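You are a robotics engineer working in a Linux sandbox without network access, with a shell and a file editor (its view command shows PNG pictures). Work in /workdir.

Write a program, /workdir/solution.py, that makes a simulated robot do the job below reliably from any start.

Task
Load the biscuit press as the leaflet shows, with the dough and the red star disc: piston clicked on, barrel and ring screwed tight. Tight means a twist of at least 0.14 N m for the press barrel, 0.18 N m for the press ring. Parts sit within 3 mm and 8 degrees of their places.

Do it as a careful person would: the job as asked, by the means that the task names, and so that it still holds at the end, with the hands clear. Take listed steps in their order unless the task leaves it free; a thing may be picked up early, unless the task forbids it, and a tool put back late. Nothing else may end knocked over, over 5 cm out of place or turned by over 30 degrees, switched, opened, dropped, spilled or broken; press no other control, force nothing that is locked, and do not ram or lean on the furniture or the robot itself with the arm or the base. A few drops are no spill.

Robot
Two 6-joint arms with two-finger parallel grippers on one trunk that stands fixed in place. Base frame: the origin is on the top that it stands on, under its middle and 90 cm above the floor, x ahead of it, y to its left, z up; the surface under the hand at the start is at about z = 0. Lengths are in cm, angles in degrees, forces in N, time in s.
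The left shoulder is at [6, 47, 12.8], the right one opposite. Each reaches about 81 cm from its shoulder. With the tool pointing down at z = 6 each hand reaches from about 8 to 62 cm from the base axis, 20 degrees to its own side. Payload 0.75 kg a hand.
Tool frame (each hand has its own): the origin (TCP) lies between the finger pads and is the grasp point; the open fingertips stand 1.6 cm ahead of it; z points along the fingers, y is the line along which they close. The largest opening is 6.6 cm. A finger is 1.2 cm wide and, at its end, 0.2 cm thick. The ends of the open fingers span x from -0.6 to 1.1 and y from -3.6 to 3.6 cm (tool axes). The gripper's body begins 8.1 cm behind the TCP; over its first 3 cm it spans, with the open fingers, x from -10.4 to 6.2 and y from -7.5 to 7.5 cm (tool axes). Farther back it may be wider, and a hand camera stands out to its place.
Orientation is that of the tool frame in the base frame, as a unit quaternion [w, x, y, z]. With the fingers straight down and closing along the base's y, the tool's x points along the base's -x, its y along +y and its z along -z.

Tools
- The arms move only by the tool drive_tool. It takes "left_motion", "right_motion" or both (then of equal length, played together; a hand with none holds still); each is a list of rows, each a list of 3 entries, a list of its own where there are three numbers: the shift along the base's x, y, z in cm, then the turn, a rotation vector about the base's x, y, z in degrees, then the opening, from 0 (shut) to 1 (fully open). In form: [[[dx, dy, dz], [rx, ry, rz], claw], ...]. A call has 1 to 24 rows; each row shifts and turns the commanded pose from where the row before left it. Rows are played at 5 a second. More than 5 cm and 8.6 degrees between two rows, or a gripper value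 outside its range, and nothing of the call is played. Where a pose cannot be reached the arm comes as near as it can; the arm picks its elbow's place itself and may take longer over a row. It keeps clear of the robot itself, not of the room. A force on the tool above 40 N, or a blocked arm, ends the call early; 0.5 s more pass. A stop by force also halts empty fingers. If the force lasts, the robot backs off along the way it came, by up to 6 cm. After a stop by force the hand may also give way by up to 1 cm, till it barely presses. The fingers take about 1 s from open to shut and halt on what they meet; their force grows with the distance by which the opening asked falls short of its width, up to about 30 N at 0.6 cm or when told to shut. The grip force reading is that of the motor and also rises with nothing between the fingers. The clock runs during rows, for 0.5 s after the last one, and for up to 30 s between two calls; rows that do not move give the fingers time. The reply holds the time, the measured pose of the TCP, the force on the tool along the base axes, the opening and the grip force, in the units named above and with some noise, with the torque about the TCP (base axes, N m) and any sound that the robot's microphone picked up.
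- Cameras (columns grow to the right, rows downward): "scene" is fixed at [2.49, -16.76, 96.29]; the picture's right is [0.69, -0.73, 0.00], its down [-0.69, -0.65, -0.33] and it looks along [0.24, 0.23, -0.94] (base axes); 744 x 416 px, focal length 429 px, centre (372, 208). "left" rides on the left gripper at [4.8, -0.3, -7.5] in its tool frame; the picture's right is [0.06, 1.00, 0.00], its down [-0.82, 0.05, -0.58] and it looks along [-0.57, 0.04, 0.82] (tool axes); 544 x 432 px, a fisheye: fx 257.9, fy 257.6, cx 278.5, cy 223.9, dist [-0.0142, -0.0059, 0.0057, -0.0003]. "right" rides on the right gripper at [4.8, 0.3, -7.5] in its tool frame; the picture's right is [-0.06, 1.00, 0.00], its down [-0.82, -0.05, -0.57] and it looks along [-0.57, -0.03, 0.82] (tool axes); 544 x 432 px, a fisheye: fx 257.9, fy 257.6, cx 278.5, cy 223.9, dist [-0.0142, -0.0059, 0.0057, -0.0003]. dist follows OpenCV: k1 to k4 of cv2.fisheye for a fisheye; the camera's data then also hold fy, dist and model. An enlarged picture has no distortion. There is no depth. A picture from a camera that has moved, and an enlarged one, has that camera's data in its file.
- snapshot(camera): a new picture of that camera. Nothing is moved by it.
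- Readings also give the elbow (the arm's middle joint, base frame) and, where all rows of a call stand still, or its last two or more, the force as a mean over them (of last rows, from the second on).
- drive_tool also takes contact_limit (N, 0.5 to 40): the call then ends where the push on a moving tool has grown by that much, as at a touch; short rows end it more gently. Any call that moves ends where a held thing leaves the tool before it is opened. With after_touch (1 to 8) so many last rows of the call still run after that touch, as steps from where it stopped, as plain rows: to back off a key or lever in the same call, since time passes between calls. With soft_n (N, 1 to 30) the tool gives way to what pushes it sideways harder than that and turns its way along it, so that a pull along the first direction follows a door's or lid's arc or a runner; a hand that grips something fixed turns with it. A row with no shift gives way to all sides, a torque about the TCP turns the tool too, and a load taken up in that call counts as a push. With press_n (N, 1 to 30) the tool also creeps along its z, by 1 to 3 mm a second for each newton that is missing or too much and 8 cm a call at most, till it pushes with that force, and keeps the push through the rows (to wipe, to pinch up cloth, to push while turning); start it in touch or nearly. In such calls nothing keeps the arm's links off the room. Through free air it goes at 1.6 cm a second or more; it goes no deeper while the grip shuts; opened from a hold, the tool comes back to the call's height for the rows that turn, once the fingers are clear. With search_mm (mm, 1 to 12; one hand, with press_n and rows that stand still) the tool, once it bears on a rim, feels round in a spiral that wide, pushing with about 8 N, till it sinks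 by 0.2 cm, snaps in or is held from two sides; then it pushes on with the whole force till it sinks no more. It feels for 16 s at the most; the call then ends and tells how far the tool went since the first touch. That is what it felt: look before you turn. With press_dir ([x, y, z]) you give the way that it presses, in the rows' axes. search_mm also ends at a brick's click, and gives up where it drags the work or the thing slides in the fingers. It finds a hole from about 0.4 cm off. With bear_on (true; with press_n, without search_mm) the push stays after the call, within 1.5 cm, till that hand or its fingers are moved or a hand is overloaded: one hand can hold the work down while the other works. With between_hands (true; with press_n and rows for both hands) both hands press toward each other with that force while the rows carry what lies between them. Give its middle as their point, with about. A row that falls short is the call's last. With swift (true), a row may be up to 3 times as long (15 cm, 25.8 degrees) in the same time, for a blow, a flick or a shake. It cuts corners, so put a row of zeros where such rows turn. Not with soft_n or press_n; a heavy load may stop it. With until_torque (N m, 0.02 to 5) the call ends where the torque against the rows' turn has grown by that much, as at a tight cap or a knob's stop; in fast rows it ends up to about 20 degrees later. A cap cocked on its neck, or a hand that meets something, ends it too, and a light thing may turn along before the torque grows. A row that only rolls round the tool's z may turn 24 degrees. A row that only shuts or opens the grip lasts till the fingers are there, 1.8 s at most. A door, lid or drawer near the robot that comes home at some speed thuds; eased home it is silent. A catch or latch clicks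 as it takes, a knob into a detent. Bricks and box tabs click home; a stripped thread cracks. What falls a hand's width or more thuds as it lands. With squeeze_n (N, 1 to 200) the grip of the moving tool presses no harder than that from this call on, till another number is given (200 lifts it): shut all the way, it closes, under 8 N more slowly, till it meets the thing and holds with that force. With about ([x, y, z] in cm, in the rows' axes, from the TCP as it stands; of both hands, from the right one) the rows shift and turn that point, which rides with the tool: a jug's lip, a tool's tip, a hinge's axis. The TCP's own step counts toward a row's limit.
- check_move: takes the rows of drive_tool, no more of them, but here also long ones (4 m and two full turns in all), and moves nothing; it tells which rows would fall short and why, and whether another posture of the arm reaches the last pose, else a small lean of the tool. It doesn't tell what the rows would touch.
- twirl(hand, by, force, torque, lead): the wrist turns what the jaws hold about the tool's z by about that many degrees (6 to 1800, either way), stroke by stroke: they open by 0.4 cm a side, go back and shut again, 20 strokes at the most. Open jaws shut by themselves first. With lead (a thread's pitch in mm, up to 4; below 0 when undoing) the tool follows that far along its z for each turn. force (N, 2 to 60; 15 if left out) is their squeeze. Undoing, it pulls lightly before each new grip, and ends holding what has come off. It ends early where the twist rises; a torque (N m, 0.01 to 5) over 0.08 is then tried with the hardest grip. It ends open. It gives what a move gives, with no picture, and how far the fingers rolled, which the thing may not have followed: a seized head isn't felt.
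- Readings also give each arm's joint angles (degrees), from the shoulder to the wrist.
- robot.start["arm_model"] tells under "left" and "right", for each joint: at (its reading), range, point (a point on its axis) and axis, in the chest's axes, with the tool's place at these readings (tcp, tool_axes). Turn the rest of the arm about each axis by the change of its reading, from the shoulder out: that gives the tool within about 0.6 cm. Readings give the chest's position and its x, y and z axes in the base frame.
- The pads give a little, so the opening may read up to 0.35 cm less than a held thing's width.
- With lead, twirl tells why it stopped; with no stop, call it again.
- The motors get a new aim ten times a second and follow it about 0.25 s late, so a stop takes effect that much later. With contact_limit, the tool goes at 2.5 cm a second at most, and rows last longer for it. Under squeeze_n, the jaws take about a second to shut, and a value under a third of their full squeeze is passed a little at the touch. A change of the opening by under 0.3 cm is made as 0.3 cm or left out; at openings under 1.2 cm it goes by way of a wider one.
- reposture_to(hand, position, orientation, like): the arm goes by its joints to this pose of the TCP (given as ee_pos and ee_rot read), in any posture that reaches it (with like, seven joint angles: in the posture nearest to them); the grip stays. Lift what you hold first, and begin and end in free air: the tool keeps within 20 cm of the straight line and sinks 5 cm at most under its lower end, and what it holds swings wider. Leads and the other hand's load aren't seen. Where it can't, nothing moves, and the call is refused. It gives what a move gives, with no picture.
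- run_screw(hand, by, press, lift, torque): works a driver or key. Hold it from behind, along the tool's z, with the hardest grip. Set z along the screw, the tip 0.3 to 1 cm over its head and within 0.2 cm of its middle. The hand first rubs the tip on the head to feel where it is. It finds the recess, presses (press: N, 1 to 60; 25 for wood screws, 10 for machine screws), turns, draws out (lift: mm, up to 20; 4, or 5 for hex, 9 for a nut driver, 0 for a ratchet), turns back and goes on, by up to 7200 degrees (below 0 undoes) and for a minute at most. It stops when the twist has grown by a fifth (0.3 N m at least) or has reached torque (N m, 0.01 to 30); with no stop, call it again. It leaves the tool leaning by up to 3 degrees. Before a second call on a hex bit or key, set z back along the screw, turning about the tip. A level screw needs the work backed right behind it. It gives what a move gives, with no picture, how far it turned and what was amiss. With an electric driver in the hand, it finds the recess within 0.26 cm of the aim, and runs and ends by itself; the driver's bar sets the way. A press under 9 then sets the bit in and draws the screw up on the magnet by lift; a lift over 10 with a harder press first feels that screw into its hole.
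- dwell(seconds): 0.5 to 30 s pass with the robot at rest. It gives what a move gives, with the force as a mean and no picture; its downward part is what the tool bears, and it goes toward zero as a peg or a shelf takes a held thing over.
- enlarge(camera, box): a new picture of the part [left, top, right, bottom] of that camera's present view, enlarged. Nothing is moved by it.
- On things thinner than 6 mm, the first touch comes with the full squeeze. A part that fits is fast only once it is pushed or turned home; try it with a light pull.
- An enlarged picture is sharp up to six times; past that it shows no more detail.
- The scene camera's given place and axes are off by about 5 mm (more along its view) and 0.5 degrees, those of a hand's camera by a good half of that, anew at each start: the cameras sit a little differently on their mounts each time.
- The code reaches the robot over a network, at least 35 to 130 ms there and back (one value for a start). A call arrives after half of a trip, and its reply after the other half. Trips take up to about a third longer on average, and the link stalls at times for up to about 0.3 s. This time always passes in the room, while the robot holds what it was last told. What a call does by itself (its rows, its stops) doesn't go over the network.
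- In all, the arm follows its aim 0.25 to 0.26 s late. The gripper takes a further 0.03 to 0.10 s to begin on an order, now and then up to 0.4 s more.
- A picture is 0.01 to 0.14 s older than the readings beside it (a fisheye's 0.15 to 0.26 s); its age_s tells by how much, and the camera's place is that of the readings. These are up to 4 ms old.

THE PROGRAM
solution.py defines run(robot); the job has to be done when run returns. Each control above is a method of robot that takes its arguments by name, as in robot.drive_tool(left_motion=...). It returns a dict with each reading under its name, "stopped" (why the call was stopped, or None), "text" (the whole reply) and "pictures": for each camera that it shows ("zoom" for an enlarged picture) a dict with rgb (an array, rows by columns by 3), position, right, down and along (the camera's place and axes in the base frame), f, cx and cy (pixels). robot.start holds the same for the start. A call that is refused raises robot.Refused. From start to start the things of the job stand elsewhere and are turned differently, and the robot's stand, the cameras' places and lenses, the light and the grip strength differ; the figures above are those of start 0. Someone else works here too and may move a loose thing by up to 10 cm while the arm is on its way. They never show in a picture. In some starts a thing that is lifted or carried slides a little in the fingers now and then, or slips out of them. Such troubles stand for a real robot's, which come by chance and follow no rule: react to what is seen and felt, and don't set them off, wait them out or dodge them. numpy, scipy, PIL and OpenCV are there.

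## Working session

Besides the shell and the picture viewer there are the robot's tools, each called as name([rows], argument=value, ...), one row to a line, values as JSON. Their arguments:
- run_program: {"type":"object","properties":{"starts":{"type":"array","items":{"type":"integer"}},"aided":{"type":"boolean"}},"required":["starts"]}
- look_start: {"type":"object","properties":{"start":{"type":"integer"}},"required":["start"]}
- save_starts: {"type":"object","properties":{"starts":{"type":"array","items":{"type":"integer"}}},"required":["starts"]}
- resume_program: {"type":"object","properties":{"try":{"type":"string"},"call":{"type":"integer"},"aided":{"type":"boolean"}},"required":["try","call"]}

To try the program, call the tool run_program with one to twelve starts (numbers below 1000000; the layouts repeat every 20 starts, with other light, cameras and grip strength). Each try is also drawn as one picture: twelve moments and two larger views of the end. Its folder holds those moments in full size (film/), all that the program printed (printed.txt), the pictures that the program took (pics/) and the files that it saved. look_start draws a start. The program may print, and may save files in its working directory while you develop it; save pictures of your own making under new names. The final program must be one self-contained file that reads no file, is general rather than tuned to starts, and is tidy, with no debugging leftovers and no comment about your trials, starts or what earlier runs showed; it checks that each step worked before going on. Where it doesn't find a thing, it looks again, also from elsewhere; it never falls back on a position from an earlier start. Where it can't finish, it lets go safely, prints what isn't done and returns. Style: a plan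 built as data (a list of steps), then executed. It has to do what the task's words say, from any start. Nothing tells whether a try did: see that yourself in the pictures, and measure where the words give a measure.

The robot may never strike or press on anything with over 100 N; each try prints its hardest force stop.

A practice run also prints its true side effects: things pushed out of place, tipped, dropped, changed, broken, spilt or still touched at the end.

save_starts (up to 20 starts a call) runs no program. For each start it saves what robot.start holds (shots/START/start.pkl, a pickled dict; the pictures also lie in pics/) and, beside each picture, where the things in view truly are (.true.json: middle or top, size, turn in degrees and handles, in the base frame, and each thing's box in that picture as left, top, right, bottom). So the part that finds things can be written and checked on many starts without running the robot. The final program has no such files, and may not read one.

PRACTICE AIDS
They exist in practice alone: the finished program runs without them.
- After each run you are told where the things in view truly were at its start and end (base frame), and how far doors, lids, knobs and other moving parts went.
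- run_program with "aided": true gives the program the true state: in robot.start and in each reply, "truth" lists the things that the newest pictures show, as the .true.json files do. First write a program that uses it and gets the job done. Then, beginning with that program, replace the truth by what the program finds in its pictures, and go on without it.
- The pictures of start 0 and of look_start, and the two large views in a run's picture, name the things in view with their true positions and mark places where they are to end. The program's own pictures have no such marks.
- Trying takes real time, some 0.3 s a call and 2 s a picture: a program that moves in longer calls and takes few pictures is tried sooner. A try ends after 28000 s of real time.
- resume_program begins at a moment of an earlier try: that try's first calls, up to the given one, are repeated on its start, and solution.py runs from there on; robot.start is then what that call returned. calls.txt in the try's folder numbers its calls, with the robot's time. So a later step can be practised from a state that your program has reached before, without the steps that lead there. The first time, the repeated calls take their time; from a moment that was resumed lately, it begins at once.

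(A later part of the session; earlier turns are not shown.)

```bash
cd /workdir && cat src/c_arm.py exp/cell0.py
```

```text
# ----------------------------------------------------------- the estimates

class Estimates:
    """A Kalman filter for what is off in each arm and its camera, and for where the parts stand."""

    def __init__(self):
        self.values, self.covariance, self.slots = np.zeros(0), np.zeros((0, 0)), {}

    def __getitem__(self, name):
        return self.values[self.slots[name]]

    def reset(self, name, values, spread):
        if name not in self.slots:
            self.slots[name] = len(self.values) + np.arange(len(values))
            self.values = np.r_[self.values, values]
            self.covariance = np.pad(self.covariance, (0, len(values)))
        slot = self.slots[name]
        self.values[slot] = values
        self.covariance[slot, :] = self.covariance[:, slot] = 0
        self.loosen(name, spread)

    def loosen(self, name, spread):
        slot = self.slots[name]
        self.covariance[slot, slot] += np.square(spread)

    def update(self, misfit, noise, gate=np.inf):
        """Makes misfit() small. Beyond the gate nothing changes; tells if the measurement was taken."""
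        before = self.values.copy()
        for attempt in range(3):
            now = misfit()
            rates = np.zeros((len(now), len(before)))
            for k in range(len(before)):
                self.values[k] += 1e-4
                rates[:, k] = (misfit() - now) * 1e4
                self.values[k] -= 1e-4
            expected = rates @ self.covariance @ rates.T + noise
            if attempt == 0 and now @ np.linalg.solve(expected, now) > gate ** 2:
                return False
            gain = np.linalg.solve(expected, rates @ self.covariance).T
            self.values = before - gain @ (now - rates @ (self.values - before))
        self.covariance = self.covariance - gain @ expected @ gain.T
        return True


# ------------------------------------------------------------------ an arm

class Arm:
    """One arm with its gripper and camera. Poses are true ones, as far as the estimates tell."""

    JOINTS = [0, 1, 3, 4, 5, 6]
    WIDEST = 6.6

    def __init__(self, cell, side):
        self.cell, self.side, self.estimates = cell, side, cell.estimates
        model = cell.robot.start["arm_model"][side]
        chest = np.array(cell.robot.start["chest position"])
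        self.zero = np.array(model["at"])[self.JOINTS]
        self.ranges = np.array(model["range"])[self.JOINTS]
        self.points = np.array(model["point"])[self.JOINTS] + chest
        self.axes = unit(np.array(model["axis"])[self.JOINTS])
        self.home = self.read_pose()
        self.lens = cell.robot.start["pictures"][side]
        self.mount = self.home.inverse() * Camera(self.lens).pose
        self.estimates.reset(side + " joints", np.zeros(6), [1.0, 0.7, 0.7, 2.0, 2.0, 2.5])
        self.estimates.reset(side + " base", np.zeros(3), [0.4, 0.4, 0.4])
        self.estimates.reset(side + " mount", np.zeros(6), [0.3, 0.3, 0.4, 0.25, 0.25, 0.25])
        self.looked_from = self.joints()
        self.claw = 1.0
        self.held = None

    # readings

    def reading(self, name):
        return self.cell.readings[f"{self.side}_{name}"]

    def read_pose(self):
        w, x, y, z = self.reading("ee_rot")
        return Pose(self.reading("ee_pos"), Rotation.from_quat([x, y, z, w]).as_matrix())

    def joints(self):
        return np.array(self.reading("joint angles"))[self.JOINTS]

    @property
    def opening(self):
        return self.reading("grip_width")

    def bearing(self):
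        """How hard the tool bears down. The shoulder's torque tells that with the least friction in it."""
        points, axes, tool = self.chain(self.joints())
        torque = np.cross(axes[1], points[4] - points[1]) @ self.reading("ft_force")
        return float(torque / (np.cross(axes[1], tool.p - points[1]) @ UP))

    # kinematics

    def chain(self, joints):
        """The joints' points and axes, and the tool's pose, at these readings."""
        link, points, axes = Pose(np.zeros(3)), [], []
        for point, axis, angle in zip(self.points, self.axes, joints - self.zero):
            points.append(link.outward(point))
            axes.append(link.R @ axis)
            link = link.turned(axes[-1] * angle, points[-1])
        return np.array(points), np.array(axes), link * self.home

    def jacobian(self, joints):
        points, axes, tool = self.chain(joints)
        return np.vstack([np.radians(np.cross(axes, tool.p - points)).T, axes.T])

    def corrected(self, read, chain):
        for point, axis, error in list(zip(chain[0], chain[1], self.estimates[self.side + " joints"]))[::-1]:
            read = read.turned(axis * error, point)
        return read.shifted(self.estimates[self.side + " base"])

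    def pose(self):
        return self.corrected(self.read_pose(), self.chain(self.joints()))

    def true_mount(self):
        error = self.estimates[self.side + " mount"]
        return Pose(self.mount.p + error[:3], turn(error[3:]) @ self.mount.R)

    # looking

    def photograph(self, centre=None, radius=None):
        """A picture, enlarged round a sphere if one is given, and a function for the tool's pose in it."""
        robot = self.cell.robot
        if centre is None:
            picture = robot.snapshot(camera=self.side)["pictures"][self.side]
        else:
            lens = Camera(self.lens, self.pose() * self.true_mount())
            half = max(46.0, lens.f[0] * np.arcsin(min(0.8, radius / length(centre - lens.pose.p))))
            middle = np.clip(lens.pixels(centre), half, lens.size - half)
            box = [float(v) for v in np.r_[middle - half, middle + half]]
            picture = robot.enlarge(camera=self.side, box=box)["pictures"]["zoom"]
        camera = Camera(picture)
        read, chain = camera.pose * self.mount.inverse(), self.chain(self.joints())
        travel = np.abs(self.joints() - self.looked_from)
        self.estimates.loosen(self.side + " joints", 0.01 + 0.003 * np.minimum(travel, 40))
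        self.looked_from = self.joints()
        camera.pose = self.corrected(read, chain) * self.true_mount()
        return camera, lambda: self.corrected(read, chain)

    def calibrate_mount(self):
        """Finds how the camera sits on the hand from where the open fingers show."""
        camera, tool = self.photograph(self.pose().at(0.5), 4.6)
        fingers = Fingers(self.opening)
        fit = find_shape(camera, fingers, tool(), 0.8, [0.4, 0.4, 0.5, 0.25, 0.25, 0.25])
        self.cell.trace("fingers", camera, fingers, fit)
        if fit.match < 0.5:
            return False
        seen = camera.pose.inverse() * fit.pose
        tips = np.array([[0.3, y, Fingers.TIP] for y in (-3.3, 3.3)])
        return self.estimates.update(lambda: ((self.true_mount() * seen).outward(tips) - tips).ravel(),
                                     0.025 ** 2 * np.eye(6), gate=6)

    # moving

    def drive(self, rows, **options):
        return self.cell.call("drive_tool", **{self.side + "_motion": rows}, **options)

    def row(self, twist=np.zeros(6)):
        return [[float(v) for v in twist[:3]], [float(v) for v in twist[3:]], self.claw]

    def play(self, rows, **options):
        for first in range(0, len(rows), 24):
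            reply = self.drive(rows[first:first + 24], **options)
            if reply["stopped"]:
                break
        return reply

    def path(self, start, goal, joints, speed):
        """Eased poses from start to goal; the wrist rolls the way that keeps it within its range."""
        tip = swing(start.axis, goal.axis)
        roll = turn_vector((turn(tip) @ start.R).T @ goal.R)[2]
        bearings = [np.degrees(np.arctan2(*(pose.p - self.points[0])[1::-1])) for pose in (start, goal)]
        sense = np.sign(self.axes[5] @ self.home.axis)
        final = joints[5] + sense * (roll + wrap(bearings[1] - bearings[0]))
        roll += sense * (wrap(final) - final)
        shift = goal.p - start.p
        count = int(np.ceil(max(length(shift) / speed, (length(tip) + abs(roll)) / 5.2, 1e-6)))
        share = np.linspace(0, 1, count + 1)
        share = share * share * (3 - 2 * share)
        return [Pose(start.p + s * shift, turn(s * tip) @ start.R @ turn(s * roll * UP)) for s in share]

    def move(self, *goals, speed=2.5, **options):
        """Goes through poses in straight lines, to within a few millimetres."""
        poses, joints = [self.pose()], self.joints()
        for goal in goals:
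            poses += self.path(poses[-1], goal, joints, speed)[1:]
        return self.play([self.row(a.twist_to(b)) for a, b in zip(poses, poses[1:])] + [self.row()], **options)

    def step(self, goal, pace=2.0, **options):
        twist = self.pose().twist_to(goal)
        count = int(np.ceil(max(length(twist[:3]) / 0.4, length(twist[3:]) / pace, 1)))
        return self.play([self.row(twist / count)] * count, **options)

    def descend(self, goal, ahead=1.0, within=0.07, tries=8):
        """Comes down to a pose in steps, each of which mends what is off to the side.

        The joints' friction then acts one way only. ahead: where along the tool's z it has to be true.
        """
        way = -goal.axis
        while tries:
            pose = self.pose()
            off = pose.at(ahead) - goal.at(ahead)
            above = off @ way
            aside, askew = length(off - above * way), length(swing(pose.axis, goal.axis))
            self.cell.trace("settle", np.r_[off, aside, askew])
            if above < 0.12 and aside < within and askew < 12 * within:
                return True
            stride = min(above, max(0.3, above / 2)) if above > 0 else 0.0
            if self.step(goal.shifted((max(above, -0.3) - stride) * way))["stopped"]:
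                return False
            tries -= above < 0.3 or (pose.p - self.pose().p) @ way < 0.03
        return False

    def set_opening(self, opening, **options):
        self.claw = float(np.clip(opening / self.WIDEST, 0, 1))
        return self.drive([self.row()] * 3, **options)


import pickle, time
np.set_printoptions(precision=2,suppress=True,linewidth=200)
def overlay(camera,shape,fit,blockers=()):
    im=camera.tones.astype('u1').copy()
    _,px,n,_=shown_edges(camera,shape,fit.pose,blockers,7)
    if len(px):
        o,w=edge_peaks(camera,px,n,4); k=(w*np.exp(-.5*o**2)).max(1)
        for q,kk in zip(px,k): cv2.circle(im,tuple(np.round(q).astype(int)),1,(0,255,0) if kk>.3 else (255,0,255),-1)
    return im
class Cell:
    def __init__(self,robot):
        self.robot=robot; self.readings=robot.start; self.estimates=Estimates(); self.n=0; self.calls=0; self.verbose=False; self.log=[]
        self.left,self.right=Arm(self,'left'),Arm(self,'right')
        self.T={t['name']:t for t in robot.start.get('truth',[])}
    def call(self,name,**k):
        r=getattr(self.robot,name)(**k); self.readings=r
        self.log.append((name,k,{a:b for a,b in r.items() if a!='pictures'}))
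        if r['stopped']: print('   STOP',name,r['stopped'])
        extra=[l for l in r['text'].split('\n') if not l.startswith(('left','right','chest','time','truth','stops so far','stopped'))]
        if extra: print('   TEXT',extra)
        return r
    def trace(self,tag,*a):
        if tag=='settle':
            if self.verbose: print('      settle',a[0])
            return
        camera,shape,fit=a[:3]; self.n+=1
        cv2.imwrite(f'o{self.n:03d}_{tag}.jpg',overlay(camera,shape,fit,*a[3:])[...,::-1])
        print(f'   [{self.n}]',tag,'p',fit.pose.p,'tilt',np.degrees(fit.pose.axis[:2]),'match %.2f seen %.2f'%(fit.match,fit.seen))
    def truth(self,*names):
        r=self.robot.snapshot(camera='scene')
        for t in r.get('truth',[]):
            if any(n in t['name'] for n in names) and 'tray' not in t['name']: print('   TRUTH',t['name'],t['centre'],'yaw',t['yaw'],'tilt',t['tilt'],t['foot_top_z'])
    def show(self,a,t=''):
        p=a.pose(); print(t,'t',self.readings['time'],p.p,'lean',np.degrees(-p.axis[:2]),'N %.1f'%a.bearing(),'F',a.reading('ft_force'),'T',a.reading('torque'),'w',a.opening,a.reading('grip_force'))
    def blockers(self,arm,tool):
        b=[(Fingers(arm.opening),tool)]
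        if arm.held: b.append((SHAPES[arm.held[0]],tool*arm.held[1]))
        return b
    def observe(self,arm,name,shape=None,reach=1.0,tilt=3,rad=None):
        shape=shape or SHAPES[name]; E=self.estimates
        guess=Pose(E[name])
        camera,tool=arm.photograph(guess.at(shape.height/2),rad or np.hypot(shape.radius,shape.height/2)+reach*.7)
        b=self.blockers(arm,tool())
        fit=find_shape(camera,shape,guess,reach,[reach,reach,max(.3,reach/2),tilt,tilt,1],b)
        self.trace(name,camera,shape,fit,b)
        if fit.match<.45: return None
        seen=camera.pose.inverse()*fit.pose
        def misfit():
            p=tool()*arm.true_mount()*seen
            return np.r_[p.at(shape.middle)-E[name]-shape.middle*UP,swing(UP,p.axis)[:2]]
        noise=fit.covariance[:5,:5]+np.diag([.015,.015,.03,.15,.15])**2
        m=misfit(); ok=E.update(misfit,noise,gate=5)
        print('      misfit',m,'sd',np.sqrt(np.diag(noise)),ok,'->',E[name])
        return fit
    def in_hand(self,arm,reach=.5):
        name,grasp=arm.held; shape=SHAPES[name]; guess=arm.pose()*grasp
        camera,tool=arm.photograph(guess.at(shape.height-min(1.5,shape.height/2)),shape.radius+1.3)
        b=[(Fingers(arm.opening),tool())]
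        fit=find_shape(camera,shape,tool()*grasp,reach,[reach,reach,reach,4,4,1],b)
        self.trace('held_'+name,camera,shape,fit,b)
        g=tool().inverse()*fit.pose
        print('      in hand: top',g.at(shape.height),'foot',g.p,'axis',np.degrees(g.axis[:2]))
        if fit.match>.45: arm.held=(name,g)
        return fit
TN={'piston':'press piston','ring':'press ring','barrel':'press barrel','head':'biscuit press head','disc':'star disc','dough':'dough roll'}
def seed(c):
    for n,t in TN.items():
        t=c.T[t]; c.estimates.reset(n,np.array([*t['centre'][:2],t['foot_top_z'][0]]),[.5,.5,.02 if n=='head' else .3])
def hold_over(arm,foot,yaw=None):
    """tool pose that stands the held part upright with its foot there"""
    p=arm.pose()
    if yaw is not None: p=Pose(p.p,hand_rotation(yaw))
    b=p*arm.held[1]; return p.turned(swing(b.axis,UP),b.p).shifted(foot-b.p)
def part(arm): return arm.pose()*arm.held[1]
def pick(c,arm,name,yaw,tip,force=200,lean=0):
    E=c.estimates; S=SHAPES[name]; R=hand_rotation(yaw,lean)
    def at(up): return Pose(E[name]+(tip+up)*UP-1.59*R[:,2],R)
    p=arm.pose(); arm.move(Pose([*p.p[:2],max(p.p[2],21)],p.R),Pose([*at(0).p[:2],max(21,at(8).p[2])],R)); c.observe(arm,name,reach=1.5,tilt=2)
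    arm.move(at(S.height-tip+4)); c.observe(arm,name,reach=.7,tilt=2)
    arm.descend(at(S.height-tip+.7),within=.1); c.observe(arm,name,reach=.4,tilt=2)
    arm.descend(at(0),within=.1); c.show(arm,'at '+name)
    arm.set_opening(0,squeeze_n=force); c.show(arm,'closed')
    arm.held=(name,arm.pose().inverse()*Pose(E[name]))
    arm.move(arm.pose().shifted([0,0,3]),speed=1); c.show(arm,'lifted'); c.in_hand(arm)
def say(c,arm,tag):
    c.show(arm,tag)
    if arm.held: b=part(arm); print('       part foot',b.p,'tilt',np.degrees(b.axis[:2]),'rel head',b.p-c.estimates['head'])

def dump(c): pickle.dump((c.robot.start['arm_model'],c.log),open('log.pkl','wb'))
def push(c,arm,goal,force,step=.25,n=20):
    for i in range(n):
        p=arm.pose(); r=arm.step(Pose([*goal.p[:2],p.p[2]-step],goal.R)); say(c,arm,'  push')
        if r['stopped'] or 'snap' in r['text'] or arm.reading('ft_force')[2]>force: break
def relieve(c,arm,goal,n=20):
    for i in range(n):
        f=arm.reading('ft_force')[2]
        if f<2: break
        p=arm.pose(); arm.step(Pose([*goal.p[:2],p.p[2]+min(.4,f/25+.1)],goal.R)); say(c,arm,'  relieve')
class Counter:
    def __init__(s,robot,n=0): s.r=robot; s.n=n; s.start=robot.start; s.Refused=robot.Refused
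    def __getattr__(s,k):
        def f(**a):
            s.n+=1; return getattr(s.r,k)(**a)
        return f
def checkpoint(c,tag):
    r=c.robot; c.robot=None; pickle.dump((r.n,r.start,c.readings,c.estimates.__dict__,[{k:(v.__dict__ if isinstance(v,Pose) else v) for k,v in a.__dict__.items() if k in('looked_from','claw')} for a in(c.left,c.right)],[a.held and (a.held[0],a.held[1].p,a.held[1].R) for a in(c.left,c.right)]),open(f'ck_{tag}.pkl','wb')); c.robot=r
    print('CHECKPOINT',tag,'call',r.n)
def restore(robot,path):
    n,start,readings,E,arms,held=pickle.load(open(path,'rb'))
    r=Counter(robot,n); r.start=start; c=Cell(r); c.readings=readings; c.estimates.__dict__.update(E)
    for a,d,h in zip((c.left,c.right),arms,held):
        a.__dict__.update(d); a.held=h and (h[0],Pose(h[1],h[2]))
    return c
def roll_rows(arm,angle,each,dz=0):
    n=int(np.ceil(abs(angle)/each)); z=arm.read_pose().axis
    return [arm.row(np.r_[0,0,dz/n,z*angle/n])]*n

def yaw_of(p): return np.degrees(np.arctan2(-p.R[1,0],-p.R[0,0]))
def bear(c,arm,xy,force,angle=0,**o):
    p=arm.pose(); dz=np.clip((arm.bearing()-force)/16,-.3,.4)-.3*angle/360
    return arm.step(Pose([*xy,p.p[2]+dz],hand_rotation(yaw_of(p)-angle)),pace=o.pop('pace',8),**o)
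```

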